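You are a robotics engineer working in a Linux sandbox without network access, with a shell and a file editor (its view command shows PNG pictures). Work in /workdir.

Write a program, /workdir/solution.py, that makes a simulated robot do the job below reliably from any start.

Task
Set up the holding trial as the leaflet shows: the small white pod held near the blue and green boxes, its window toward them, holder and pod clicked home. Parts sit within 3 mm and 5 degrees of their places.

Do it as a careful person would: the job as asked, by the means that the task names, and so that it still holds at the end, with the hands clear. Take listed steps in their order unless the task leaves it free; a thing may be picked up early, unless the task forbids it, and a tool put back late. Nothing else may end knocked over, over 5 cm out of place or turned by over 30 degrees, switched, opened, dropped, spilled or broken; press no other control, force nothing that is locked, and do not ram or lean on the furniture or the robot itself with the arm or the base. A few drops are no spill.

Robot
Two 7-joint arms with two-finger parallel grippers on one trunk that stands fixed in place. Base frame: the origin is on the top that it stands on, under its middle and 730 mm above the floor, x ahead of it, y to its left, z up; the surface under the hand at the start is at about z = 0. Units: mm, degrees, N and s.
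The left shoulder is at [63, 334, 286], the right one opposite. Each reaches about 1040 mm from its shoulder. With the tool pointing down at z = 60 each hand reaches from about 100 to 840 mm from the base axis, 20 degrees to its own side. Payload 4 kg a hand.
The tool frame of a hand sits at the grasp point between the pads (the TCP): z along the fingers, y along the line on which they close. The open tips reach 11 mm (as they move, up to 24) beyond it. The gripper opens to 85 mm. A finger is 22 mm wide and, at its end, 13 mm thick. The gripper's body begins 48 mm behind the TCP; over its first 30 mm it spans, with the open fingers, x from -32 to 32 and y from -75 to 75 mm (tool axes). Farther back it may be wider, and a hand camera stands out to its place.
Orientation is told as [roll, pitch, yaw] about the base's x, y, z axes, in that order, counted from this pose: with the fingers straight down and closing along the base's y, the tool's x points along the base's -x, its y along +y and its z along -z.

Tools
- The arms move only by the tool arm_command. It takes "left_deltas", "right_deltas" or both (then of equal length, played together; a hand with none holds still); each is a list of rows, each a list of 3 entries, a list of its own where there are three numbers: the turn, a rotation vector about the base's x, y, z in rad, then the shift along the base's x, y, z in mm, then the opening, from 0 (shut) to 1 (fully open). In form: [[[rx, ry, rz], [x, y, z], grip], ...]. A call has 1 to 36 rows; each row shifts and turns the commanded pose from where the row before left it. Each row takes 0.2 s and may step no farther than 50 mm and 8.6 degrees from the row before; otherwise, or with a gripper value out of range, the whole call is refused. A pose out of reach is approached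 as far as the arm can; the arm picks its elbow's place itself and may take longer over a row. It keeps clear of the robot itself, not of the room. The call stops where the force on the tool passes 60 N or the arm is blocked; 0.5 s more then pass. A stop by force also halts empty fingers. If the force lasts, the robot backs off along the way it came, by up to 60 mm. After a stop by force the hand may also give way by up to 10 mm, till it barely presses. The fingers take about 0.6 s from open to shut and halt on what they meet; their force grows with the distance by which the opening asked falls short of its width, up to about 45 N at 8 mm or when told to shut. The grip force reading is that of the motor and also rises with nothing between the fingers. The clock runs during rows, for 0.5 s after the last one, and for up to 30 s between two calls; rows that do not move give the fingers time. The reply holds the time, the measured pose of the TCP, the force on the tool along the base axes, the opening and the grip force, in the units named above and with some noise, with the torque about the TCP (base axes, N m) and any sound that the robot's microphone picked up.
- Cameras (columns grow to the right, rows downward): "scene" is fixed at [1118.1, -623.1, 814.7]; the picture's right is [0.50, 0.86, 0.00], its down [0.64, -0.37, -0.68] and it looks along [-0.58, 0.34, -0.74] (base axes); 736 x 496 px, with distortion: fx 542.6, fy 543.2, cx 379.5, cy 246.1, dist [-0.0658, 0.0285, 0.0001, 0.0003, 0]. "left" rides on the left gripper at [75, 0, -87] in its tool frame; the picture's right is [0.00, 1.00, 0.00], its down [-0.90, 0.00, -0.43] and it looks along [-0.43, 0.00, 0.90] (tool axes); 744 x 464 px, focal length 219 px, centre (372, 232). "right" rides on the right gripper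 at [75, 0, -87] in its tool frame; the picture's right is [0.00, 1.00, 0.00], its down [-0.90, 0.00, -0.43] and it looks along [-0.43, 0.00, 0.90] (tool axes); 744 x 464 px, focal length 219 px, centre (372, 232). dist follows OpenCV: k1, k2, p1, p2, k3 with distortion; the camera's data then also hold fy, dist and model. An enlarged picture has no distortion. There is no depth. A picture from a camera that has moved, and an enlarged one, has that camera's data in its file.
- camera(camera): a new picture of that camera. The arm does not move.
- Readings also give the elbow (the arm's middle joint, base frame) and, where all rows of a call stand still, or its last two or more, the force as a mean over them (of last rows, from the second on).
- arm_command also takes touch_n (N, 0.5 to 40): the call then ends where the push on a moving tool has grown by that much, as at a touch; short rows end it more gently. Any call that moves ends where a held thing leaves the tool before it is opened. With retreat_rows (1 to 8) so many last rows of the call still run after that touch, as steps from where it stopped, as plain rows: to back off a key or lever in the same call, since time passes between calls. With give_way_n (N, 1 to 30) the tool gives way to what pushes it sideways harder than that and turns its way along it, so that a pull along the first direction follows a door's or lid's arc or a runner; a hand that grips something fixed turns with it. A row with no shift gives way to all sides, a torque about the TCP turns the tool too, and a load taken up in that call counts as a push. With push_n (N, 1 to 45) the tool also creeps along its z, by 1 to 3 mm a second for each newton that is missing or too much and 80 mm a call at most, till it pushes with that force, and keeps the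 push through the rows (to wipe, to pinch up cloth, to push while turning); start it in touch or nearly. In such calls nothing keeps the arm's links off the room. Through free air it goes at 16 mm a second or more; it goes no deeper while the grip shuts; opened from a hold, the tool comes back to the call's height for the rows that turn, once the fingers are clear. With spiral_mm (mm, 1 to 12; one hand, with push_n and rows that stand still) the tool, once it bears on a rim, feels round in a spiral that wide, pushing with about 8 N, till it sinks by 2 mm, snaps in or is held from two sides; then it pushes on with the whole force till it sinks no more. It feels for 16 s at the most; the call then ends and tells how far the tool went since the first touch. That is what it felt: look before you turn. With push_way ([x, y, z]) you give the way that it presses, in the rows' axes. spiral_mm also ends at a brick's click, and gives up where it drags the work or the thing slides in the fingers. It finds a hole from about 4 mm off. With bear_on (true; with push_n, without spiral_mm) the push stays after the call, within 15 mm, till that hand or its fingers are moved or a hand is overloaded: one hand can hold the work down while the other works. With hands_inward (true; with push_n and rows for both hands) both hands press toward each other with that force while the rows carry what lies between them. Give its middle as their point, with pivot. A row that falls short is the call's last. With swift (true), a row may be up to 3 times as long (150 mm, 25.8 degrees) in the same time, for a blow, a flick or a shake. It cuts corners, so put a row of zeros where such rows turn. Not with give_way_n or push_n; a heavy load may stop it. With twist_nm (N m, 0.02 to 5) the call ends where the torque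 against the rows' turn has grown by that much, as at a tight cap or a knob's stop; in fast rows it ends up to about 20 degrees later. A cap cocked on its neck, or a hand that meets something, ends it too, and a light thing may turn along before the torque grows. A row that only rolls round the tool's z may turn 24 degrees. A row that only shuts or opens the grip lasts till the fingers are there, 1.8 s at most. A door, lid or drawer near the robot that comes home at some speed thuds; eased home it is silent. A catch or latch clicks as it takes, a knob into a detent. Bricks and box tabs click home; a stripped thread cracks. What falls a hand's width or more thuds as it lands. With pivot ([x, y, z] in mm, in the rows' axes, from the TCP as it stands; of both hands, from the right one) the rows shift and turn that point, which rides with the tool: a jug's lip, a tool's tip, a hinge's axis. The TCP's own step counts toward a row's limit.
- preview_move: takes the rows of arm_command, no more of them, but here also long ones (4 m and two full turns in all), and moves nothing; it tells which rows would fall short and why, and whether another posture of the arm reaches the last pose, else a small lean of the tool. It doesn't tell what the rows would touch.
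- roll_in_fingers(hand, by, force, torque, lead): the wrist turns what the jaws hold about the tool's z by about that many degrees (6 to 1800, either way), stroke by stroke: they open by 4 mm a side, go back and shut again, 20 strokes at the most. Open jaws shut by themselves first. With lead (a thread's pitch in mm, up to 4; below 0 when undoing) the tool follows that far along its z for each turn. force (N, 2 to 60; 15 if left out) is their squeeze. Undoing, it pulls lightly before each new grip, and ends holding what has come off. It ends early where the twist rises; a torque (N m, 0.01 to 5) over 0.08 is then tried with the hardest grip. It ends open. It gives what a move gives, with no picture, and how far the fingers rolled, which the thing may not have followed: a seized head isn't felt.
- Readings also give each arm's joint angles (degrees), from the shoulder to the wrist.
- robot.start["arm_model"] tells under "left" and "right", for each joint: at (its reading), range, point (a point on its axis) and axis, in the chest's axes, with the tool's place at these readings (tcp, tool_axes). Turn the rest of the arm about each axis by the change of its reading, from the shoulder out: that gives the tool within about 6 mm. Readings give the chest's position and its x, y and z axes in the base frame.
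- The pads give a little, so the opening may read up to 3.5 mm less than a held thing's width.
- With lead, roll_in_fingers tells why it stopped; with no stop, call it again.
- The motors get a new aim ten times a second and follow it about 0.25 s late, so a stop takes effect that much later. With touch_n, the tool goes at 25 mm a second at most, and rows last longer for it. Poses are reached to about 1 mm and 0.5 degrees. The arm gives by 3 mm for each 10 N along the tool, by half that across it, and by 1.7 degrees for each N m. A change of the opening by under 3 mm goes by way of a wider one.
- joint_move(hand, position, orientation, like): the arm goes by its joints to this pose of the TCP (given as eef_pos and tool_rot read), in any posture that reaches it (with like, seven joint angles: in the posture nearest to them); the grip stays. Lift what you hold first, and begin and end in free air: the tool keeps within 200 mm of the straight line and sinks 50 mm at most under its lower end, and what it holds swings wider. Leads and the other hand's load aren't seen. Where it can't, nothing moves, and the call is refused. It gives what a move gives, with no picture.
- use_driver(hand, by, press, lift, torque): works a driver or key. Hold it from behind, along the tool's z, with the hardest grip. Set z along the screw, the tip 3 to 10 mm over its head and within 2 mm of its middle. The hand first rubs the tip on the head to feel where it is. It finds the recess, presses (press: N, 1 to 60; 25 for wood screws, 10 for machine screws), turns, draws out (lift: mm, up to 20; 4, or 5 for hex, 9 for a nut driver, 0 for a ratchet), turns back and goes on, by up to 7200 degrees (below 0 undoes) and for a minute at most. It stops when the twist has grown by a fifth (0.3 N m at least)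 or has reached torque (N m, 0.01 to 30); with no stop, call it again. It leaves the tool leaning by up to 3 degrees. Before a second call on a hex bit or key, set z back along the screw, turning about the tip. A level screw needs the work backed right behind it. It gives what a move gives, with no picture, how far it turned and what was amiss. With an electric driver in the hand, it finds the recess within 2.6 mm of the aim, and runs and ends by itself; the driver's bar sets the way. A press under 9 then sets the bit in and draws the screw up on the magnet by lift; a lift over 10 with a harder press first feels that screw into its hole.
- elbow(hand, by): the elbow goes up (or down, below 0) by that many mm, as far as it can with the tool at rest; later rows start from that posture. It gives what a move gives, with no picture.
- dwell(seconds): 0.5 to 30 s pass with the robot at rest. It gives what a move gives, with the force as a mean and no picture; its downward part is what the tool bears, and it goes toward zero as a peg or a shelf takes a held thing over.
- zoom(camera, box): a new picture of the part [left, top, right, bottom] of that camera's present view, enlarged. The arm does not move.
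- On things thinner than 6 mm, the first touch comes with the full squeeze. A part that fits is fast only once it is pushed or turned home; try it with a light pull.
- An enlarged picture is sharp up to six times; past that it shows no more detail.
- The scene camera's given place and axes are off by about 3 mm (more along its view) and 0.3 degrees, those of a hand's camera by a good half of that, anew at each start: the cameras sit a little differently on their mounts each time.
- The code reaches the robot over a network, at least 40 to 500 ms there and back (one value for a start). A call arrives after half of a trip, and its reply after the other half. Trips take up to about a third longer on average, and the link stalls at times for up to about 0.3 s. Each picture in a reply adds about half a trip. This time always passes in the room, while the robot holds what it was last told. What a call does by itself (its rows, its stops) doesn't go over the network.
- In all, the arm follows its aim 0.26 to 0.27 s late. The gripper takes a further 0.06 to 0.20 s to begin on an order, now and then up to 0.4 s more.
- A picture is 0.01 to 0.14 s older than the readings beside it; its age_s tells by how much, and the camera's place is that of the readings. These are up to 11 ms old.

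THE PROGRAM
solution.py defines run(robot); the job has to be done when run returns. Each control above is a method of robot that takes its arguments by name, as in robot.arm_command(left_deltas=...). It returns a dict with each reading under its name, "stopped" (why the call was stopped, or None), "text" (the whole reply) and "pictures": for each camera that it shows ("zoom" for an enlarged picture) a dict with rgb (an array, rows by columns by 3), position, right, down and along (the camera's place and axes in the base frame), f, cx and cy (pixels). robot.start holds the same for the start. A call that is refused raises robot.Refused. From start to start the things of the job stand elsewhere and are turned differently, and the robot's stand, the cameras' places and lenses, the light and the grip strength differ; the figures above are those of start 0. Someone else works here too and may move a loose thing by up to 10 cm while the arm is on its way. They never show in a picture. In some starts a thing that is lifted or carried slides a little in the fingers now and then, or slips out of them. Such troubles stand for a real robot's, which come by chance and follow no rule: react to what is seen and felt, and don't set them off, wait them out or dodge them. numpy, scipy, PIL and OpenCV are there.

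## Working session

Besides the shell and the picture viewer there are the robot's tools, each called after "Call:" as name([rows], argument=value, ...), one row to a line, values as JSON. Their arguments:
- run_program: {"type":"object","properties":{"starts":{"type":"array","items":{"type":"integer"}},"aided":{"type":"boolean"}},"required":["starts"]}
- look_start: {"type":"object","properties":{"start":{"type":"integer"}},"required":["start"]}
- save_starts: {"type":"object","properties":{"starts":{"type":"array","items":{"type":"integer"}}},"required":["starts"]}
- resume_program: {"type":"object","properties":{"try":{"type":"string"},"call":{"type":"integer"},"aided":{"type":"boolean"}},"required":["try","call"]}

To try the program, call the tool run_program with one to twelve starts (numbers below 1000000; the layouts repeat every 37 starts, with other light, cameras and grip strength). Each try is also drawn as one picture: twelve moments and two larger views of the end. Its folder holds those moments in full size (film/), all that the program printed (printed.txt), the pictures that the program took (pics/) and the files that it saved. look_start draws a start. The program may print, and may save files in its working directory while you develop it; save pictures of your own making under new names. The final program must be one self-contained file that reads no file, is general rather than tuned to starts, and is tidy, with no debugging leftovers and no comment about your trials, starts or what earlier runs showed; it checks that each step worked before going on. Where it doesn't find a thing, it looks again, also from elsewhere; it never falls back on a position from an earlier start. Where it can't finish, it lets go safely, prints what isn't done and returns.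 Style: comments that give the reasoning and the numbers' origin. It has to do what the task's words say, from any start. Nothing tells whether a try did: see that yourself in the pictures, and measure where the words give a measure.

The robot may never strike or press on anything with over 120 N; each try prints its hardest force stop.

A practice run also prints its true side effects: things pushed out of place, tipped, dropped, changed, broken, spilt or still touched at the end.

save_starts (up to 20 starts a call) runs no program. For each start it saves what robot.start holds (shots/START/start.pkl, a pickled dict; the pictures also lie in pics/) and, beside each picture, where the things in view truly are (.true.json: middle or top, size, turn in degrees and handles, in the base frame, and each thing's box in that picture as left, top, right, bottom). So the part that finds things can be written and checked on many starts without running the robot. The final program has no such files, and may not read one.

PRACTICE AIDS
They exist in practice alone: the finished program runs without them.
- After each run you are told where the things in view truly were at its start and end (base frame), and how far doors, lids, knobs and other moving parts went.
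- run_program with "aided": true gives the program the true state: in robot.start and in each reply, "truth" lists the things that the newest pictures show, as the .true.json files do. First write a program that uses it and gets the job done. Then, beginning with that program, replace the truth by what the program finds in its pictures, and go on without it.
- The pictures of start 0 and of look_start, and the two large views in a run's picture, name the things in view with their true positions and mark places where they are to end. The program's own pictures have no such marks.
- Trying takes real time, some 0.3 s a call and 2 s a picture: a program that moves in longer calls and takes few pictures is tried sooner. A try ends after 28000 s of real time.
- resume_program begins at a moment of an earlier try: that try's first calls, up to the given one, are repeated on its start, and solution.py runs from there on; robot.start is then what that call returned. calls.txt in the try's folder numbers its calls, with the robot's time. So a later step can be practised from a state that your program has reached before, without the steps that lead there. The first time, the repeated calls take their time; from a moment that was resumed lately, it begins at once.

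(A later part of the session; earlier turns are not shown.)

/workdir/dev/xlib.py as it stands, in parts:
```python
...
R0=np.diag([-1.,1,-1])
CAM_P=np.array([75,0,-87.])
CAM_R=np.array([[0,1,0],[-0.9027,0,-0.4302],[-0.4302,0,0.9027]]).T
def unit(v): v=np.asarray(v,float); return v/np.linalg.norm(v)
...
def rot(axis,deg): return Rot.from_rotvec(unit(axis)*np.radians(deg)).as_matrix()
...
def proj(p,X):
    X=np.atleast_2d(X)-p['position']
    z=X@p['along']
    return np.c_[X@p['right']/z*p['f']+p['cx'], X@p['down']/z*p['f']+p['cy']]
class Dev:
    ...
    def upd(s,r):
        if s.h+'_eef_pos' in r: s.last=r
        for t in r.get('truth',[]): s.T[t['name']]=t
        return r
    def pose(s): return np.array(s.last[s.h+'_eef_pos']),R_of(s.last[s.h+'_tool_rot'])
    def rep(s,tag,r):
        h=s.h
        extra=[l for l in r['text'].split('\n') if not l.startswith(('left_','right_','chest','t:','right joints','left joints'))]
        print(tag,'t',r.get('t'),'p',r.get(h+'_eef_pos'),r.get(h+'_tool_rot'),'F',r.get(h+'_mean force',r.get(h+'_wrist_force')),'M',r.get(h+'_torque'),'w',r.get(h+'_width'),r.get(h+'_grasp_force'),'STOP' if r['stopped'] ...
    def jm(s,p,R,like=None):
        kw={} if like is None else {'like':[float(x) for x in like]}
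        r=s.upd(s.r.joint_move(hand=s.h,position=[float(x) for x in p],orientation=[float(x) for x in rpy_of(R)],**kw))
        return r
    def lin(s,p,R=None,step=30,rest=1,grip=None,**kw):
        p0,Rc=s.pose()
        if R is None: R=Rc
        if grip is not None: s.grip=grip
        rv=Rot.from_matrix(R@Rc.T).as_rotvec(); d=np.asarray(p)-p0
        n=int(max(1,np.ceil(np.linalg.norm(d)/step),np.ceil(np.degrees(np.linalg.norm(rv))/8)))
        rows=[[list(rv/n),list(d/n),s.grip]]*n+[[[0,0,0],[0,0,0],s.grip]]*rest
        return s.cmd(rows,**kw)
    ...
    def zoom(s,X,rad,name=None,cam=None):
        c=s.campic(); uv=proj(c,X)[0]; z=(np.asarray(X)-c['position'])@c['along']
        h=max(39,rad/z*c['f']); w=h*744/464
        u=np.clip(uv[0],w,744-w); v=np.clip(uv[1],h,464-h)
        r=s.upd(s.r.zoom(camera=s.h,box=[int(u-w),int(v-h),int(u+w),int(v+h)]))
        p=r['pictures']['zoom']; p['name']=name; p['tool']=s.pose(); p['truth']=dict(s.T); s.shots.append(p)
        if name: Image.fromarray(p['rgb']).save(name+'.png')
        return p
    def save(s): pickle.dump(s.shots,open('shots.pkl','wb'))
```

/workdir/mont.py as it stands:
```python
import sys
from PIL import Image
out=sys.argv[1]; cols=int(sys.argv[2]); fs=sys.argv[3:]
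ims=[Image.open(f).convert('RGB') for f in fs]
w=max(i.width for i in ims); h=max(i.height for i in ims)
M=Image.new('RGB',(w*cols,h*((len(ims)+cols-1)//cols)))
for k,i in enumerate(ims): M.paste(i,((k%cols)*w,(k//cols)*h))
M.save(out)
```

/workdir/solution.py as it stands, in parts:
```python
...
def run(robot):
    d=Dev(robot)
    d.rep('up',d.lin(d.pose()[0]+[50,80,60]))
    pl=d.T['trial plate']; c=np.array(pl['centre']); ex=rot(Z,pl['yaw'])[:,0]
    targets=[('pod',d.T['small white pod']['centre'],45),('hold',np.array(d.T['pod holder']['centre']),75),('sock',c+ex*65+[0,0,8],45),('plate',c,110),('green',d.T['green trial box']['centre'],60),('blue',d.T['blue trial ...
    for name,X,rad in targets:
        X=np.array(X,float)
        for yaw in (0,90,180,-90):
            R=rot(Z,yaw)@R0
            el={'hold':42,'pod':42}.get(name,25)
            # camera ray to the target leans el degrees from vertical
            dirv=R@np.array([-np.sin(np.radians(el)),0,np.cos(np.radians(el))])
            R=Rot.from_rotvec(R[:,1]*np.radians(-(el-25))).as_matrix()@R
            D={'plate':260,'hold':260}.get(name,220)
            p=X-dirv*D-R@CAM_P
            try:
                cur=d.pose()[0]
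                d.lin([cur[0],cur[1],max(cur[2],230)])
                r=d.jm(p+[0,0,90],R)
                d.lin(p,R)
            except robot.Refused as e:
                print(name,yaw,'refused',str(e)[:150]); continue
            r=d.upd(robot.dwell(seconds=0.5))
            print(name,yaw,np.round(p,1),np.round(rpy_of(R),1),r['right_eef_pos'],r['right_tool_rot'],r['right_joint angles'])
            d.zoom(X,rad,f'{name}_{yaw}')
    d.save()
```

View /workdir/v.png

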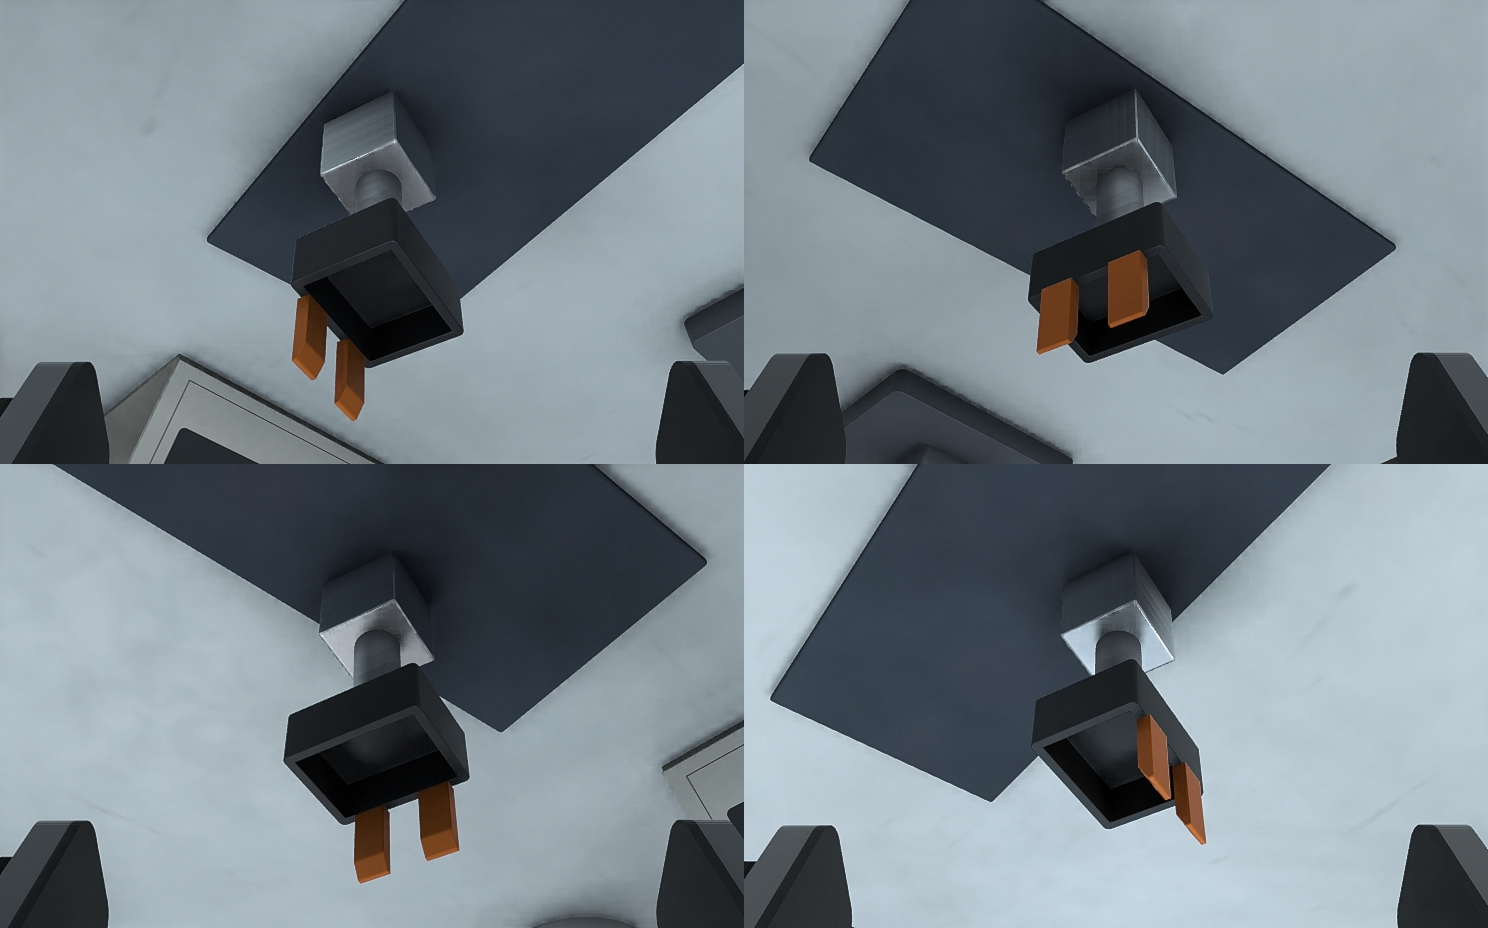

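View /workdir/v2.png

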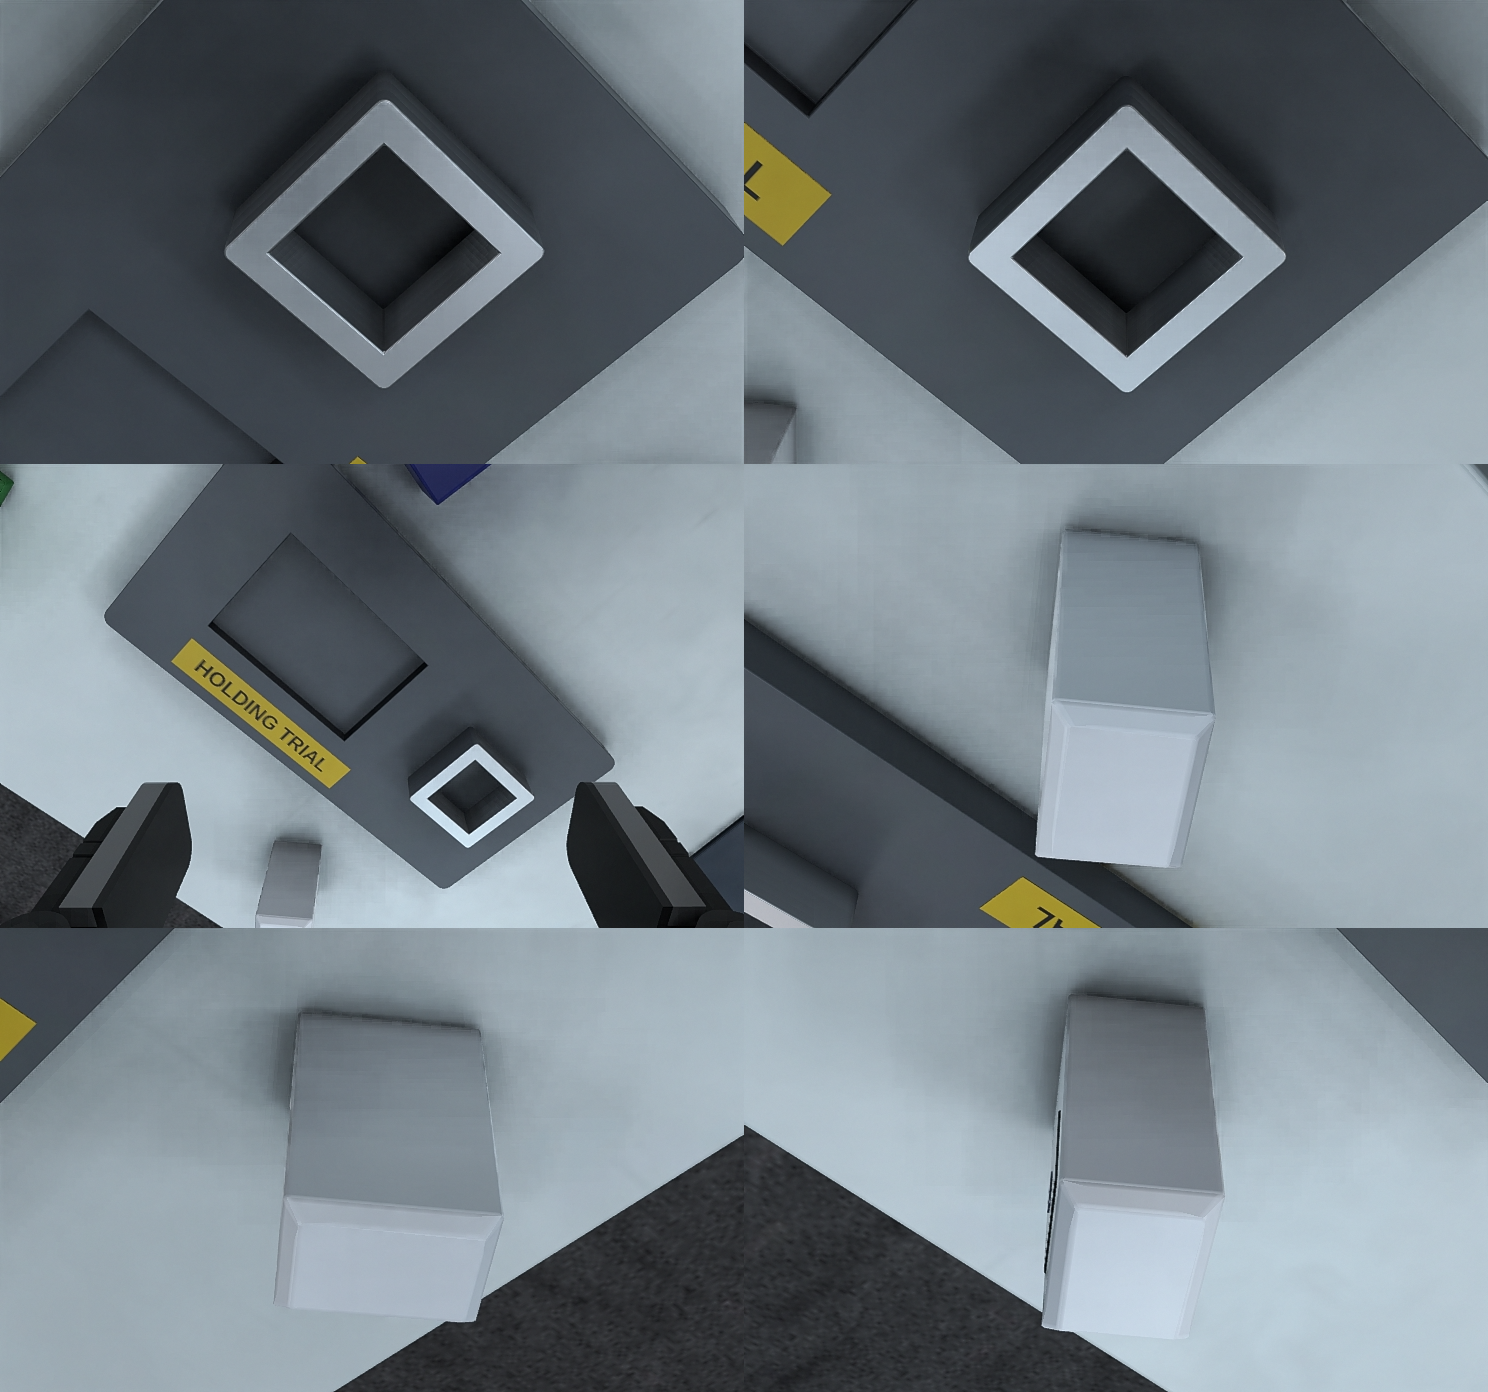

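```bash
cd /workdir; cat > dev/x2.py <<'E'
def run(robot):
    d=Dev(robot)
    d.rep('up',d.lin(d.pose()[0]+[50,80,90]))
    d.upd(robot.arm_command(left_deltas=[[[0,0,0],[0,40,5],1]]*7))
    targets=[('pod',d.T['small white pod']['centre'],42),('hold',np.array(d.T['pod holder']['centre']),70),('green',d.T['green trial box']['centre'],58)]
    for name,X,rad in targets:
        X=np.array(X,float)
        for yaw in (0,70,140,-140,-70):
            R=rot(Z,yaw)@R0
            el=35
            dirv=R@np.array([-np.sin(np.radians(el)),0,np.cos(np.radians(el))])
            R=Rot.from_rotvec(R[:,1]*np.radians(-(el-25))).as_matrix()@R
            D=235
            p=X-dirv*D-R@CAM_P
            try:
                cur=d.pose()[0]
                d.lin([cur[0],cur[1],max(cur[2],210)])
                r=d.jm(p+[0,0,60],R,like=[0,40,0,80,0,60,(yaw+360)%360-180])
                q=r['right_joint angles']
                d.lin(p,R)
            except robot.Refused as e:
                print(name,yaw,'refused',str(e)[:150]); continue
            r=d.upd(robot.dwell(seconds=0.5))
            print(name,yaw,r['t'],q,r['right_joint angles'])
            d.zoom(X,rad,f'{name}_{yaw}')
    # gripper shape
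    d.lin([600,-330,200],R0)
    for k,(g,yaw) in enumerate([(1,0),(0.5,0),(0,0),(0,60)]):
        d.lin([600,-330,200],rot(Z,yaw)@R0,grip=g,rest=5)
        p=d.upd(robot.camera(camera='right'))['pictures']['right']; p.update(name=f'g{k}',tool=d.pose(),width=d.last['right_width']); d.shots.append(p)
        sc=robot.start['pictures']['scene']; u,v=proj(sc,[600,-330,270])[0]
        p=robot.zoom(camera='scene',box=[int(u-130),max(0,int(v-88)),int(u+130),max(0,int(v-88))+176])['pictures']['zoom']; p.update(name=f'gs{k}',tool=d.pose(),width=d.last['right_width']); d.shots.append(p)
        Image.fromarray(p['rgb']).save(f'gs{k}.png')
    d.save()
E
cat dev/xlib.py dev/x2.py > solution.py
```

```text
(no output)
```

Call:
run_program(starts=[18,3], aided=true)

```text
start 18: the program ran to its end; ended at 162 s after 81 calls; force stops 0; side effects: ht leaflet is still touched; picture: runs/007_start18/film.png
truly, at the start (base frame, mm): green trial box middle [744.0, -519.0, 21.0], turned 31.0 degrees; blue trial box middle [617.0, -554.0, 31.0], turned 86.0 degrees; pod holder middle [409.0, -307.0, 17.0], turned -62.0 degrees; small white pod middle [631.0, -231.0, 30.0], turned -99.0 degrees; leaflet middle [331.0, -527.0, 133.0], turned 140.0 degrees; parts mat middle [375.0, -180.0, 2.0], turned 118.0 degrees; trial plate middle [590.0, -357.0, 17.0], turned 135.0 degrees
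truly, at the end (base frame, mm): green trial box middle [744.0, -519.0, 21.0], turned 31.0 degrees; blue trial box middle [617.0, -554.0, 31.0], turned 86.0 degrees; pod holder middle [409.0, -307.0, 17.0], turned -62.0 degrees; small white pod middle [631.0, -231.0, 30.0], turned -99.0 degrees; trial plate middle [590.0, -357.0, 17.0], turned 135.0 degrees; parts mat middle [375.0, -180.0, 2.0], turned 118.0 degrees; leaflet middle [331.0, -527.0, 133.0], turned 140.0 degrees
up t 1.9 p [460.2, -392.3, 417.8] [-0.1, 0.0, 0.0] F [-0.8, -0.2, 0.4] M [0.01, -0.02, 0.03] w 85.3 0.1   
pod 0 12.2 [33.7, 30.9, 34.4, 89.0, -19.2, 55.9, -174.9] [37.3, 37.0, 41.2, 94.4, -30.8, 49.5, -165.7]
pod 70 20.9 [-3.1, 35.6, -6.3, 75.9, -6.1, 64.9, -109.4] [-2.9, 39.3, -5.8, 81.1, -6.6, 56.5, -108.0]
pod 140 30.5 [5.5, 52.6, 7.7, 42.3, -12.5, 92.9, -40.1] [5.7, 54.6, 7.4, 49.3, -12.6, 84.1, -38.7]
pod -140 40.0 [16.9, 56.9, 11.1, 33.4, -4.4, 98.8, 29.7] [17.1, 58.5, 10.7, 41.0, -4.4, 90.0, 29.2]
pod -70 48.9 [20.4, 39.9, 1.8, 67.3, 9.0, 72.9, 88.3] [21.5, 43.3, 3.6, 72.8, 8.4, 63.9, 87.8]
hold 0 66.0 [-105.5, -33.6, -76.7, 127.3, -44.4, 59.7, -128.5] [-115.9, -34.9, -91.1, 134.3, -55.5, 49.0, -118.9]
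hold 70 75.3 [-35.5, 12.7, -26.9, 117.4, -5.4, 49.6, -97.3] [-32.4, 19.7, -24.7, 123.2, -2.9, 37.0, -98.7]
hold 140 84.1 [-19.9, 24.5, -20.3, 99.7, 2.4, 64.8, -40.5] [-19.3, 29.7, -19.0, 104.8, 3.6, 54.8, -40.0]
hold -140 93.4 [4.0, 24.3, -10.5, 98.6, 9.5, 66.8, 21.7] [4.7, 29.4, -9.7, 103.4, 11.1, 57.0, 19.7]
hold -70 102.1 [1.0, 13.8, -22.9, 115.6, 19.1, 53.7, 75.2] [3.8, 20.2, -20.5, 121.1, 25.1, 43.1, 68.0]
green 0 119.8 [-15.2, 47.0, 6.8, 55.5, -8.8, 68.7, -158.0] [-14.8, 49.4, 6.9, 61.7, -9.7, 59.8, -156.8]
green 70 refused it found no way there; nothing moved
green 140 refused it found no way there; nothing moved
green -140 refused it found no way there; nothing moved
green -70 144.8 [-0.2, 55.5, 27.2, 40.3, -14.1, 81.5, 126.5] [0.6, 57.3, 25.8, 47.7, -13.8, 72.6, 126.9]

start 3: the program ran to its end; ended at 160 s after 84 calls; force stops 0; side effects: ht leaflet is still touched; picture: runs/007_start3/film.png
truly, at the start (base frame, mm): green trial box middle [716.0, -490.0, 21.0], turned 24.0 degrees; blue trial box middle [633.0, -598.0, 31.0], turned -29.0 degrees; pod holder middle [392.0, -352.0, 57.0], turned 128.0 degrees; small white pod middle [465.0, -226.0, 14.0], turned -114.0 degrees; leaflet middle [338.0, -558.0, 133.0], turned 138.0 degrees; trial plate middle [590.0, -357.0, 17.0], turned 135.0 degrees; parts mat middle [381.0, -189.0, 2.0], turned 138.0 degrees
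truly, at the end (base frame, mm): green trial box middle [716.0, -490.0, 21.0], turned 24.0 degrees; blue trial box middle [633.0, -598.0, 31.0], turned -29.0 degrees; pod holder middle [392.0, -352.0, 57.0], turned 128.0 degrees; small white pod middle [465.0, -226.0, 14.0], turned -114.0 degrees; trial plate middle [590.0, -357.0, 17.0], turned 135.0 degrees; parts mat middle [381.0, -189.0, 2.0], turned 138.0 degrees; leaflet middle [338.0, -558.0, 133.0], turned 138.0 degrees
up t 1.9 p [472.8, -382.3, 377.0] [-0.1, 0.0, 0.1] F [0.1, -0.6, 0.4] M [-0.01, 0.01, 0.0] w 85.2 0.1   
pod 0 10.8 [75.6, 21.6, 74.5, 120.3, -28.5, 46.6, -165.4] [67.1, 29.1, 66.6, 125.3, -42.2, 39.4, -153.4]
pod 70 21.1 [-12.4, 17.9, -17.5, 109.9, -5.3, 49.2, -111.0] [-12.0, 23.9, -17.7, 115.7, -3.4, 37.0, -111.1]
pod 140 30.2 [-0.4, 29.9, -7.7, 89.4, -3.7, 67.8, -45.0] [-0.2, 34.6, -7.4, 93.8, -3.5, 58.9, -43.8]
pod -140 39.1 [19.6, 32.8, 0.9, 83.7, 3.3, 72.8, 19.7] [19.6, 37.1, 0.6, 88.4, 3.7, 63.9, 19.3]
pod -70 47.4 [31.6, 22.2, 5.4, 101.9, 9.1, 57.4, 78.4] [31.9, 27.6, 5.2, 106.7, 10.3, 47.7, 75.7]
hold 0 65.4 [-37.9, -4.8, -29.3, 125.4, -4.9, 48.8, -168.5] [-35.8, 3.2, -30.9, 133.1, 1.3, 34.5, -176.0]
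hold 70 75.0 [-36.6, 7.7, -17.2, 113.7, -8.9, 59.3, -86.0] [-32.6, 12.7, -13.0, 120.9, -9.9, 46.9, -83.1]
hold 140 83.0 [-20.5, 19.5, -11.5, 97.7, -1.2, 71.6, -30.2] [-20.0, 24.1, -10.8, 103.4, -0.6, 61.7, -30.0]
hold -140 91.3 [-5.0, 19.1, -14.4, 98.6, 10.4, 71.9, 27.1] [-4.4, 23.6, -13.6, 104.8, 12.2, 61.3, 24.8]
hold -70 99.6 [-11.6, 6.5, -27.2, 115.4, 15.0, 58.9, 86.8] [-8.8, 12.9, -26.0, 122.1, 21.1, 47.7, 78.9]
green 0 117.1 [-14.7, 41.5, 3.0, 66.2, -5.4, 62.8, -161.2] [-15.4, 44.6, 1.7, 71.6, -4.9, 54.2, -161.0]
green 70 126.4 [-19.2, 58.1, 11.9, 32.6, -19.9, 90.9, -84.4] [-18.7, 59.1, 11.6, 41.3, -20.1, 81.5, -81.9]
green 140 refused it found no way there; nothing moved
green -140 refused it found no way there; nothing moved
green -70 144.9 [0.7, 48.9, 17.3, 52.5, -4.3, 74.6, 121.2] [0.4, 51.6, 16.0, 58.2, -4.4, 66.4, 120.7]
```

```bash
cd /workdir; R=runs/007_start18; S=runs/007_start3; python3 mont.py v.png 2 $R/gs0.png $R/gs3.png $R/hold_0.png $R/hold_140.png $S/pod_70.png $S/green_0.png; tail -12 $R/calls.txt
```

```text
67 150.3 s arm_command
68 150.5 s camera
69 151.0 s zoom
70 153.4 s arm_command
71 153.7 s camera
72 154.2 s zoom
73 156.6 s arm_command
74 156.9 s camera
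75 157.3 s zoom
76 160.5 s arm_command
77 160.8 s camera
78 161.2 s zoom
```

View /workdir/v.png

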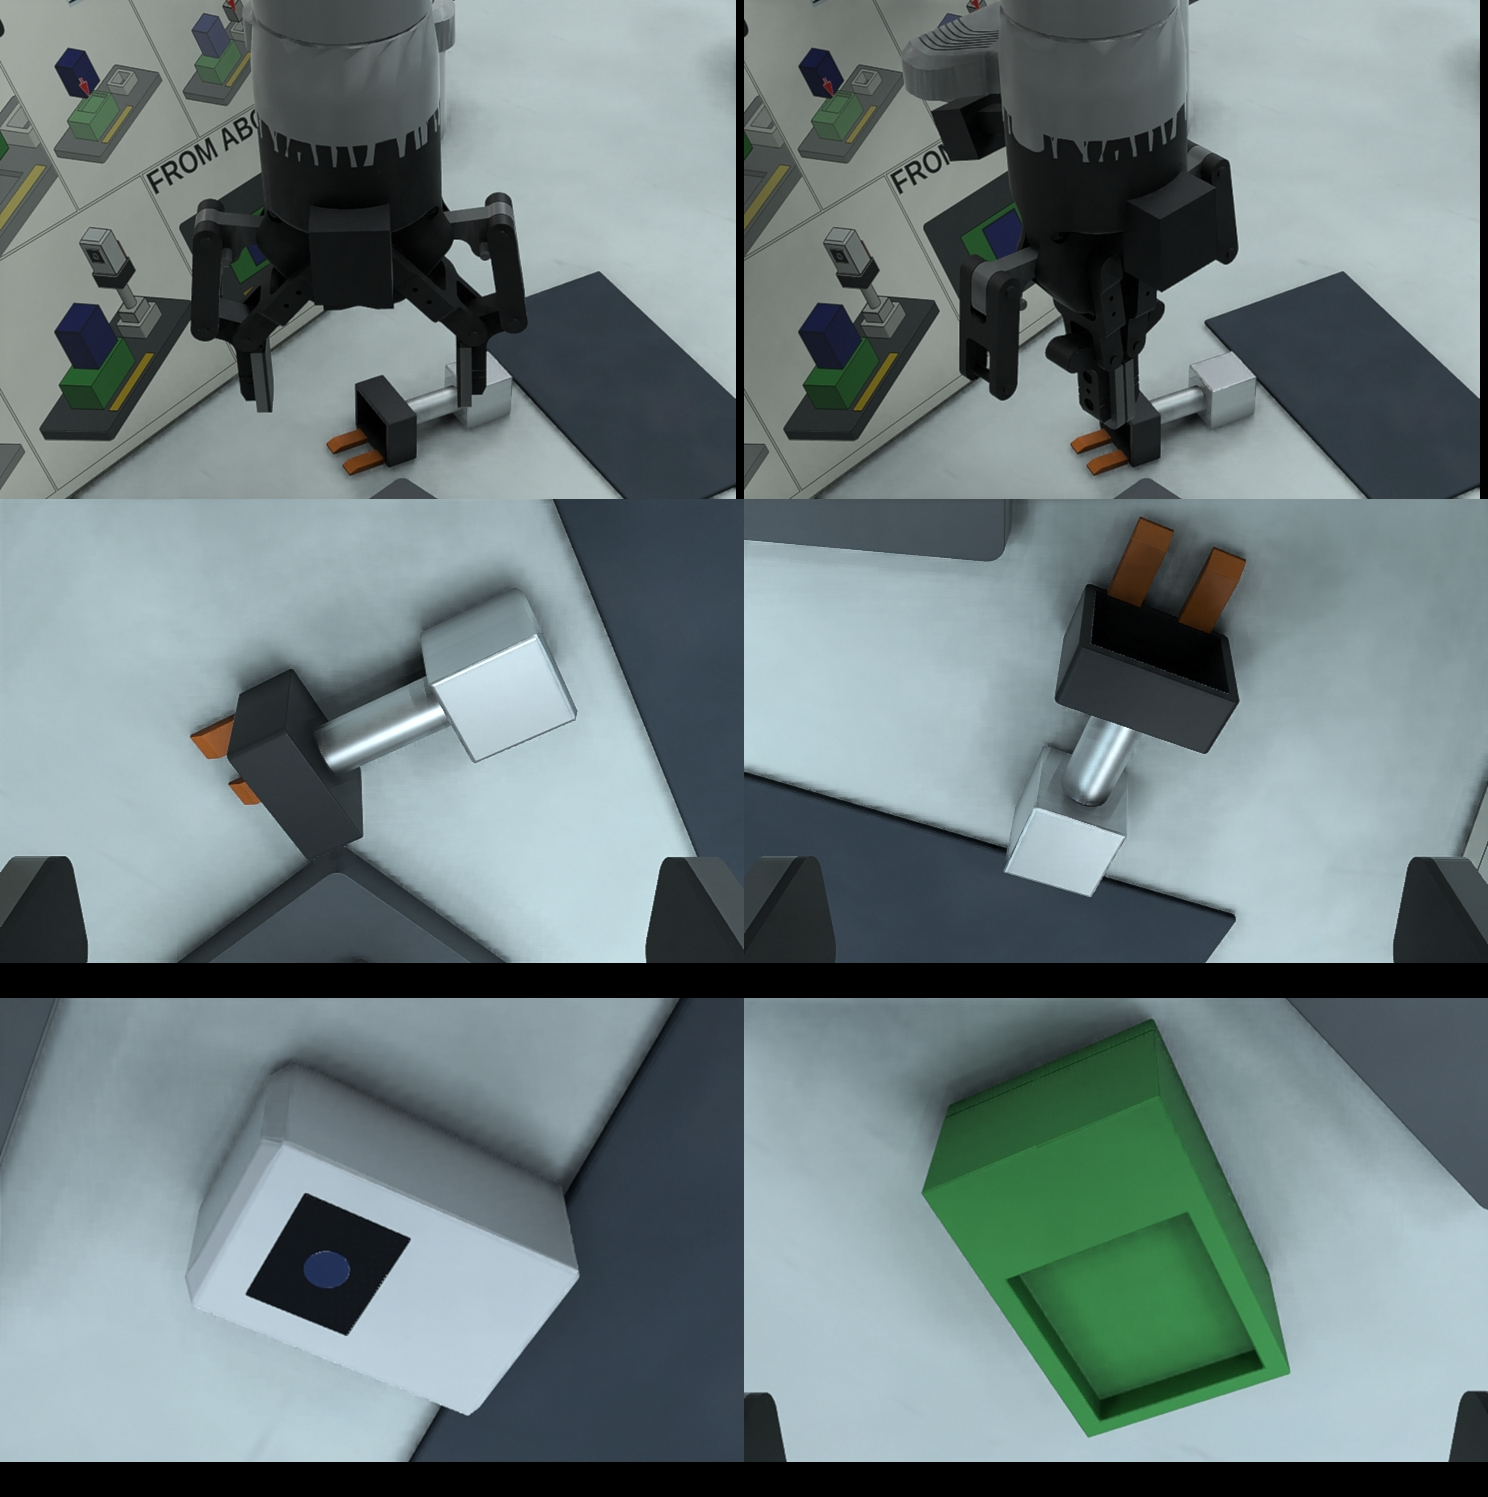

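View /workdir/runs/007_start18/film.png

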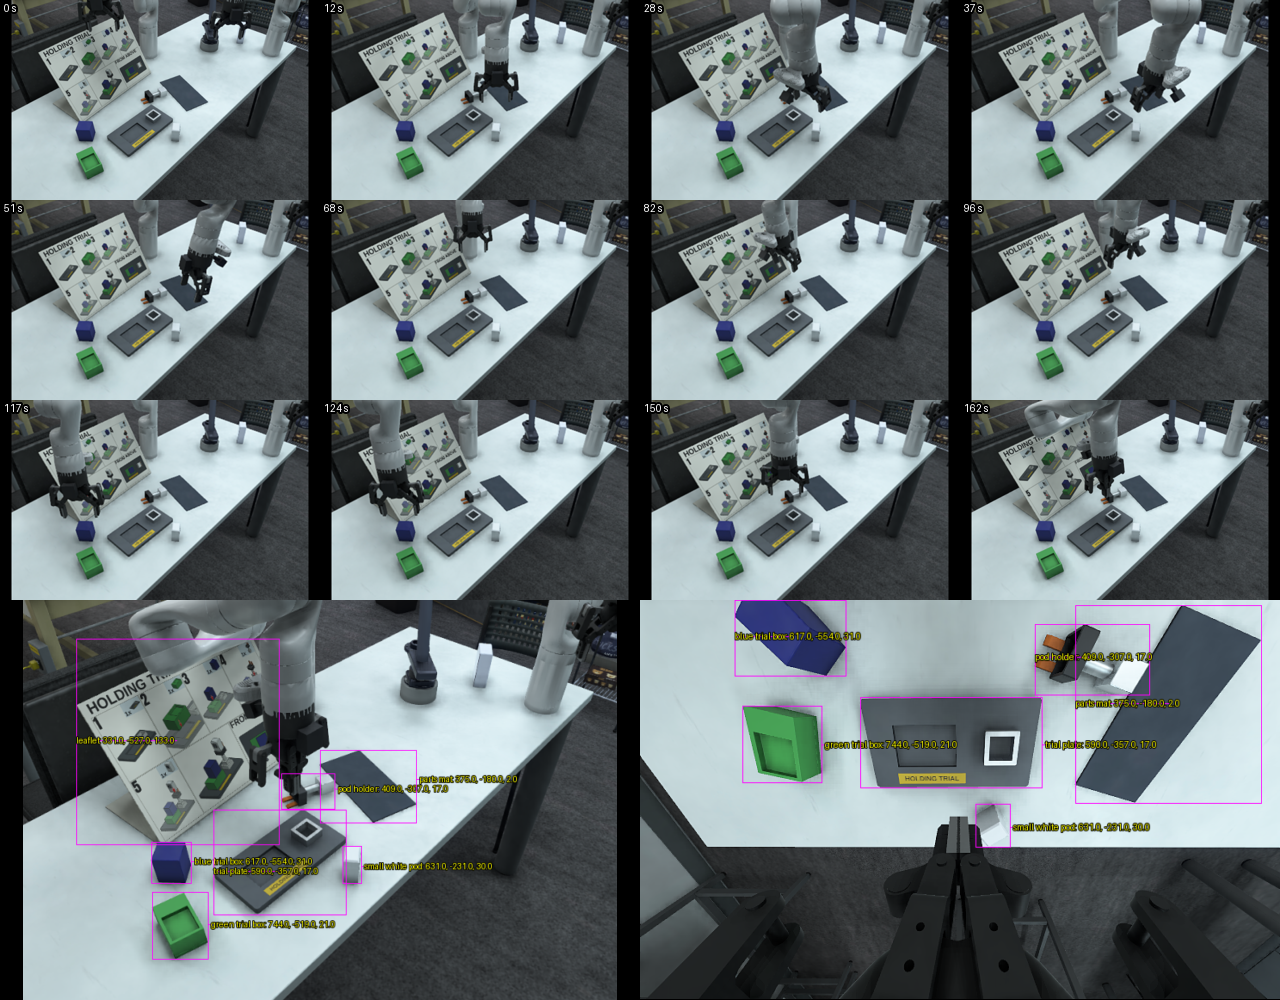

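```bash
cd /workdir
cat > dev/dims.py <<'E'
import numpy as np, pickle, cv2, sys
exec(open('/workdir/dev/xlib.py').read())
from scipy.optimize import least_squares
def rect(x0,x1,y0,y1,z,r=0):
    return [((x0+r,y0,z),(x1-r,y0,z)),((x0+r,y1,z),(x1-r,y1,z)),((x0,y0+r,z),(x0,y1-r,z)),((x1,y0+r,z),(x1,y1-r,z))]
def posts(x0,x1,y0,y1,z0,z1): return [((x,y,z0),(x,y,z1)) for x in (x0,x1) for y in (y0,y1)]
def boxe(x0,x1,y0,y1,z0,z1): return rect(x0,x1,y0,y1,z0)+rect(x0,x1,y0,y1,z1)+posts(x0,x1,y0,y1,z0,z1)
def tray(o,i,zf):
    x0,x1,y0,y1,z0,z1=o; a,b,c,d=i
    return [(x0,x1,y0,y1,z0,zf),(x0,a,y0,y1,z0,z1),(b,x1,y0,y1,z0,z1),(x0,x1,y0,c,z0,z1),(x0,x1,d,y1,z0,z1)]
def hole(i,zf,zt): return rect(*i,zt)+rect(*i,zf)+posts(*i,zf,zt)
def plate(p):
    o=(-p['L']/2,p['L']/2,-p['W']/2,p['W']/2,0,p['h']); i=(p['px']-p['pl']/2,p['px']+p['pl']/2,p['py']-p['pw']/2,p['py']+p['pw']/2)
    so=(p['sx']-p['so']/2,p['sx']+p['so']/2,p['sy']-p['so']/2,p['sy']+p['so']/2,p['h'],p['sh']); si=(p['sx']-p['si']/2,p['sx']+p['si']/2,p['sy']-p['si']/2,p['sy']+p['si']/2)
    return tray(o,i,p['pf'])+tray(so,si,p['sf']), rect(*o[:4],p['h'],8)+hole(i,p['pf'],p['h'])+rect(*so[:4],p['sh'],3)+rect(*si,p['sh'])+rect(*si,p['sf'])+rect(p['lx0'],p['lx1'],p['ly0'],p['ly1'],p['h'])
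def green(p):
    o=(-p['L']/2,p['L']/2,-p['W']/2,p['W']/2,0,p['h']); i=(p['px']-p['pl']/2,p['px']+p['pl']/2,-p['pw']/2,p['pw']/2)
    return tray(o,i,p['pf']), boxe(*o)+hole(i,p['pf'],p['h'])
def blue(p):
    o=(-p['L']/2,p['L']/2,-p['W']/2,p['W']/2,0,p['h']); return [o],boxe(*o)
def pod(p):
    a,b,c=p['L']/2,p['W']/2,p['c']
    o=(-a,a,-b,b,0,p['hs']); t=(-a+c,a-c,-b+c,b-c,p['hs'],p['h'])
    w=[((-a,-p['ww']/2,z),(-a,p['ww']/2,z)) for z in (p['w0'],p['w1'])]+[((-a,y,p['w0']),(-a,y,p['w1'])) for y in (-p['ww']/2,p['ww']/2)]
    return [o,t],boxe(*o)+rect(*t[:4],p['h'])+w
def holder(p):
    f=p['f']/2; foot=(-f,f,-f,f,0,p['fh']); cup=(-p['cl']/2,p['cl']/2,-p['cw']/2,p['cw']/2,p['c0'],p['c1']); i=(-p['il']/2,p['il']/2,-p['iw']/2,p['iw']/2)
    tabs=[(p['t0'],p['t1'],*sorted((s*p['ty0'],s*p['ty1'])),p['c1'],p['th']) for s in (1,-1)]
    te=[]
    for t in tabs: te+=posts(*t[:4],p['c1'],p['th']-7)+[((t[1],t[2],p['th']),(t[1],t[3],p['th']))]
    return [foot,(-6,6,-6,6,p['fh'],p['c0'])]+tray(cup,i,p['cf'])+tabs, boxe(*foot)+boxe(*cup)+rect(*i,p['c1'])+rect(*i,p['cf'])+te
INIT=dict(plate=dict(L=230,W=120,h=14,px=-35,py=0,pl=86,pw=58,pf=8,sx=65,sy=0,so=44,si=30,sh=34,sf=14.5,lx0=-75,lx1=15,ly0=-55,ly1=-39),
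 green=dict(L=84,W=56,h=42,px=12,pl=51,pw=45,pf=35),blue=dict(L=50,W=44,h=62),
 pod=dict(L=28,W=38,h=60,hs=56,c=3,ww=24,w0=32,w1=50),
 holder=dict(f=28,fh=28,cl=35,cw=45,c0=68,c1=87,il=29,iw=39,cf=72,t0=14.5,t1=18.5,ty0=5,ty1=15,th=113))
def blocked(P,eye,boxes):
    B=np.array(boxes,float); lo=B[:,0::2]+0.15; hi=B[:,1::2]-0.15
    d=eye-P; d[np.abs(d)<1e-9]=1e-9
    t0=(lo[None]-P[:,None])/d[:,None]; t1=(hi[None]-P[:,None])/d[:,None]
    a=np.minimum(t0,t1).max(2); b=np.maximum(t0,t1).min(2)
    return ((b>a)&(b>0)&(a<1)).any(1)
def sample(edges,ns):
    P=[];D=[]
    for (a,b),n in zip(edges,ns):
        a=np.array(a,float);b=np.array(b,float); t=np.linspace(0.12,0.88,n)[:,None]
        P.append(a+(b-a)*t); D.append(np.tile(unit(b-a),(n,1)))
    return np.vstack(P),np.vstack(D)
def fit(kind,shots,R,t,nominal=False,free=True,par=None,show=None,ranges=(5,4,3,2,1.5,1,1,0.7)):
    fn=globals()[kind]; par=dict(par or INIT[kind]); keys=list(par) if free else []
    if free is not True and free: keys=list(free)
    ns=[max(3,int(np.linalg.norm(np.subtract(a,b))/1.5)) for a,b in fn(par)[1]]
    cams=[]
    for s in shots:
        c=dict(s)
        if nominal:
            p,Rt=s['tool']; Rc=Rt@CAM_R; c.update(position=p+Rt@CAM_P,right=Rc[:,0],down=Rc[:,1],along=Rc[:,2])
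        c['im']=cv2.GaussianBlur(np.log(s['rgb'].astype(np.float32)+15),(0,0),0.8); cams.append(c)
    for rng in ranges:
        boxes,edges=fn(par); P,D=sample(edges,ns); obs=[]
        for c in cams:
            eye=R.T@(c['position']-t); vis=~blocked(P,eye,boxes)
            W=P@R.T+t; uv=proj(c,W); tg=proj(c,W+D@R.T*0.1)-uv; tg/=np.linalg.norm(tg,axis=1)[:,None]; n=np.c_[-tg[:,1],tg[:,0]]
            sc=c['f']/((W-c['position'])@c['along']); K=int(rng*np.median(sc))+2; k=np.arange(-K,K+1)
            vis&=(uv[:,0]>K)&(uv[:,0]<744-K)&(uv[:,1]>K)&(uv[:,1]<464-K)
            pr=0
            for o in (-2,0,2):
                q=(uv[:,None]+n[:,None]*k[None,:,None]+tg[:,None]*o).astype(np.float32)-0.5
                pr=pr+cv2.remap(c['im'],q[...,0],q[...,1],cv2.INTER_LINEAR)/3
            g=np.linalg.norm(pr[:,2:]-pr[:,:-2],axis=2); kk=k[1:-1]
            j=np.argmax((g*np.exp(-0.5*(kk/(K*0.8))**2))[:,1:-1],1)+1; r=np.arange(len(j))
            a,b,cc=g[r,j-1],g[r,j],g[r,j+1]; vis&=(b>=a)&(b>=cc)&(b>0.025)
            off=kk[j]+0.5*(a-cc)/np.minimum(a-2*b+cc,-1e-9)
            obs.append((c,np.where(vis)[0],(uv+n*off[:,None])[vis],n[vis],sc[vis]))
        p0=np.array([par[k] for k in keys],float)
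        def res(x):
            pp=dict(par); pp.update(zip(keys,x[6:])); P,_=sample(fn(pp)[1],ns)
            W=P@(Rot.from_rotvec(x[:3]).as_matrix()@R).T+t+x[3:6]
            out=[((proj(c,W[i])-m)*n).sum(1)/sc for c,i,m,n,sc in obs]
            return np.r_[np.concatenate(out),(x[6:]-p0)*0.3]
        o=least_squares(res,np.r_[np.zeros(6),p0],loss='cauchy',f_scale=rng/4,max_nfev=10); x=o.x
        R=Rot.from_rotvec(x[:3]).as_matrix()@R; t=t+x[3:6]; par.update(zip(keys,x[6:]))
    print(kind,'nominal' if nominal else 'given','medres %.3f'%np.median(np.abs(o.fun)),np.round(t,2),np.round(Rot.from_matrix(R).as_euler('xyz',degrees=True),2),{k:round(float(par[k]),2) for k in keys})
    if show:
        ims=[]; boxes,edges=fn(par); P,D=sample(edges,ns)
        for c in cams[:4]:
            im=c['rgb'].copy(); vis=~blocked(P,R.T@(c['position']-t),boxes)
            for u,v in proj(c,P[vis]@R.T+t): cv2.circle(im,(int((u-.5)*16),int((v-.5)*16)),12,(255,0,0),-1,cv2.LINE_AA,4)
            ims.append(im)
        while len(ims)<4: ims.append(ims[0]*0)
        Image.fromarray(np.vstack([np.hstack(ims[:2]),np.hstack(ims[2:])])).save(show)
    return R,t,par
def get(run,pre): return [s for s in pickle.load(open(f'/workdir/runs/{run}/shots.pkl','rb')) if s['name'].startswith(pre)]
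def init(shots,name,h):
    T=shots[0]['truth'][name]; return rot(Z,T['yaw']),np.array(T['centre'])-[0,0,h/2]
if __name__=='__main__':
  for nominal in (False,True):
    s=get('006_start4',('plate','sock')); fit('plate',s,*init(s,'trial plate',34),nominal,show='f_plate.png')
    s=get('006_start4','blue'); fit('blue',s,*init(s,'blue trial box',62),nominal)
    s=get('007_start3','green'); fit('green',s,*init(s,'green trial box',42),nominal,show='f_green.png')
    s=get('007_start18','pod'); fit('pod',s,*init(s,'small white pod',60),nominal,show='f_pod.png')
    s=get('007_start3','hold'); fit('holder',s,*init(s,'pod holder',113),nominal,show='f_holder.png')
    s=get('006_start4','hold'); fit('holder',s,*init(s,'pod holder',113),nominal)
E
python3 dev/dims.py
```

```text
plate given medres 0.060 [ 590.58 -356.8     1.31] [-7.0000e-02 -9.0000e-02  1.3497e+02] {'L': 229.79, 'W': 118.62, 'h': -4.5, 'px': -34.61, 'py': -0.05, 'pl': 83.37, 'pw': 56.94, 'pf': 14.1, 'sx': 66.4, 'sy': -0.11, 'so': 43.55, 'si': 30.74, 'sh': 32.08, 'sf': 14.78, 'lx0': -80.22, 'lx1': 19.64, 'ly0': -53.88, 'ly1': -38.17}
blue given medres 0.122 [ 561.53 -479.42    8.75] [-6.000e-02  3.000e-02  3.594e+01] {'L': 51.6, 'W': 45.65, 'h': 51.28}
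green given medres 0.094 [ 715.57 -489.13    2.57] [-0.04 -0.03 24.52] {'L': 83.14, 'W': 55.32, 'h': 40.27, 'px': 11.92, 'pl': 50.58, 'pw': 44.72, 'pf': 32.64}
pod given medres 0.163 [ 630.05 -230.66   -2.44] [  0.13   0.53 -98.7 ] {'L': 27.87, 'W': 36.9, 'h': 57.89, 'hs': 57.24, 'c': -0.45, 'ww': 24.43, 'w0': 30.11, 'w1': 50.66}
holder given medres 0.142 [ 391.03 -351.81    2.68] [8.0000e-02 1.1000e-01 1.2772e+02] {'f': 28.79, 'fh': 31.51, 'cl': 34.16, 'cw': 44.26, 'c0': 69.86, 'c1': 88.13, 'il': 28.76, 'iw': 38.58, 'cf': 74.58, 't0': 13.71, 't1': 17.71, 'ty0': 5.83, 'ty1': 16.0, 'th': 113.06}
holder given medres 0.193 [ 323.29 -210.13    5.72] [-5.3000e-01  1.5000e-01 -1.5235e+02] {'f': 28.35, 'fh': 29.43, 'cl': 34.96, 'cw': 41.67, 'c0': 69.45, 'c1': 87.81, 'il': 28.53, 'iw': 38.8, 'cf': 74.59, 't0': 15.39, 't1': 15.37, 'ty0': 3.59, 'ty1': 17.7, 'th': 113.52}
plate nominal medres 0.111 [ 590.14 -357.58    1.55] [  0.82  -0.16 135.01] {'L': 230.54, 'W': 119.94, 'h': 14.09, 'px': -34.91, 'py': -0.95, 'pl': 85.0, 'pw': 56.89, 'pf': 14.0, 'sx': 66.54, 'sy': -0.16, 'so': 44.0, 'si': 30.95, 'sh': 29.67, 'sf': 14.26, 'lx0': -80.35, 'lx1': 19.06, 'ly0': -54.53, 'ly1': -38.45}
blue nominal medres 0.118 [ 562.43 -480.02    8.32] [-0.05 -0.11 35.99] {'L': 51.16, 'W': 45.82, 'h': 51.83}
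green nominal medres 0.112 [ 716.38 -489.94    2.87] [-2.000e-01 -1.000e-02  2.445e+01] {'L': 83.13, 'W': 55.24, 'h': 40.21, 'px': 11.94, 'pl': 50.57, 'pw': 44.73, 'pf': 32.38}
pod nominal medres 0.237 [ 6.3149e+02 -2.3068e+02 -5.8000e-01] [  0.44   0.6  -97.49] {'L': 29.04, 'W': 38.62, 'h': 56.63, 'hs': 56.65, 'c': 0.1, 'ww': 24.03, 'w0': 29.43, 'w1': 49.84}
holder nominal medres 0.144 [ 392.03 -352.65    2.8 ] [1.5000e-01 1.0000e-01 1.2752e+02] {'f': 28.97, 'fh': 31.51, 'cl': 34.04, 'cw': 44.3, 'c0': 69.89, 'c1': 88.17, 'il': 28.63, 'iw': 38.54, 'cf': 74.53, 't0': 14.39, 't1': 18.62, 'ty0': 5.71, 'ty1': 16.08, 'th': 111.32}
holder nominal medres 0.163 [ 324.6  -210.96    5.96] [  -0.3     0.53 -151.35] {'f': 28.17, 'fh': 29.47, 'cl': 34.41, 'cw': 41.52, 'c0': 68.57, 'c1': 87.2, 'il': 29.1, 'iw': 40.79, 'cf': 73.81, 't0': 14.83, 't1': 14.84, 'ty0': 3.49, 'ty1': 17.91, 'th': 112.95}
```

```bash
cd /workdir; cat > dev/t1.py <<'E'
exec(open('/workdir/dev/dims.py').read().split("if __name__")[0])
for run in ['006_start4','007_start3','007_start18']:
    for s in get(run,'')[:14:2]:
        p,R=s['tool']; Rc=np.c_[s['right'],s['down'],s['along']]
        print(run,s['name'],np.round(R.T@(s['position']-p),2),np.round(np.degrees(Rot.from_matrix(R.T@Rc@CAM_R.T).as_rotvec()),2), np.round(s['position']-p-R@CAM_P,2), s['f'],s['cx'],s['cy'])
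E
python3 dev/t1.py
```

```text
006_start4 pod_0 [ 75.8    0.52 -87.21] [-0.04  0.08  0.06] [-0.83  0.52 -0.03] 1131.0 374.6 252.6
006_start4 pod_-90 [ 75.58  -0.6  -87.19] [ 0.09  0.04 -0.03] [-0.6   0.62  0.01] 1211.8 372.0 325.9
006_start4 hold_90 [ 74.57   1.03 -87.08] [-0.02 -0.03 -0.  ] [-1.03  0.38  0.21] 800.1 372.0 244.8
006_start4 hold_-90 [ 75.6   -0.97 -87.19] [0.08 0.07 0.02] [-0.97  0.63 -0.  ] 801.5 373.8 244.8
006_start4 sock_90 [ 74.81   0.58 -87.04] [-0.09 -0.08  0.04] [-0.58  0.19  0.04] 1131.0 374.6 242.3
006_start4 sock_-90 [ 75.45  -0.88 -86.91] [ 0.11  0.03 -0.  ] [-0.88  0.46 -0.09] 1131.0 377.2 237.2
006_start4 plate_90 [ 74.56   1.06 -86.77] [-0.07 -0.02  0.01] [-1.06  0.45 -0.23] 549.5 373.3 238.3
007_start3 pod_0 [ 75.89   0.38 -86.94] [-0.04 -0.03 -0.03] [-0.86  0.39 -0.21] 1288.5 366.1 252.6
007_start3 pod_140 [ 74.54   0.25 -86.66] [-0.   -0.09 -0.1 ] [-0.55  0.13 -0.25] 1288.5 377.9 246.7
007_start3 pod_-70 [ 75.53  -0.96 -86.79] [-0.02  0.02 -0.05] [-1.07  0.13 -0.3 ] 1305.0 375.0 243.9
007_start3 hold_70 [ 74.94   1.19 -86.73] [-0.06 -0.09 -0.07] [-1.08  0.51 -0.25] 777.0 380.9 237.3
007_start3 hold_-140 [ 74.77  -0.87 -86.8 ] [ 0.05 -0.   -0.09] [-0.76  0.5  -0.15] 777.0 379.1 237.3
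007_start3 green_0 [ 75.75   0.4  -86.83] [-0.05  0.02 -0.05] [-0.71  0.4  -0.3 ] 948.9 372.0 242.8
007_start3 green_-70 [ 75.74  -0.92 -86.9 ] [-0.08  0.06 -0.1 ] [-1.1   0.36 -0.22] 933.8 376.3 238.4
007_start18 pod_0 [ 7.602e+01 -6.000e-02 -8.713e+01] [ 0.07  0.02 -0.01] [-1.03 -0.06 -0.05] 1305.0 375.0 249.8
007_start18 pod_140 [ 74.23   0.83 -86.65] [-0.05 -0.   -0.04] [-1.16 -0.11 -0.21] 1295.4 377.9 237.9
007_start18 pod_-70 [ 75.46  -1.11 -86.82] [-0.04 -0.05 -0.06] [-1.19  0.01 -0.25] 1285.2 386.6 246.6
007_start18 hold_70 [ 75.64   1.12 -86.95] [-0.    0.04 -0.02] [-1.27 -0.2  -0.15] 777.0 375.5 240.9
007_start18 hold_-140 [ 74.19  -0.52 -86.91] [-0.01 -0.05 -0.01] [-0.96 -0.12  0.05] 780.9 373.8 239.1
007_start18 green_0 [ 76.07  -0.29 -87.29] [ 0.03  0.   -0.02] [-1.11 -0.3   0.1 ] 942.5 378.4 244.9
007_start18 g0 [ 76.29   0.2  -87.03] [ 0.03 -0.04 -0.01] [-1.3   0.2   0.03] 219.4 372.0 232.0
```

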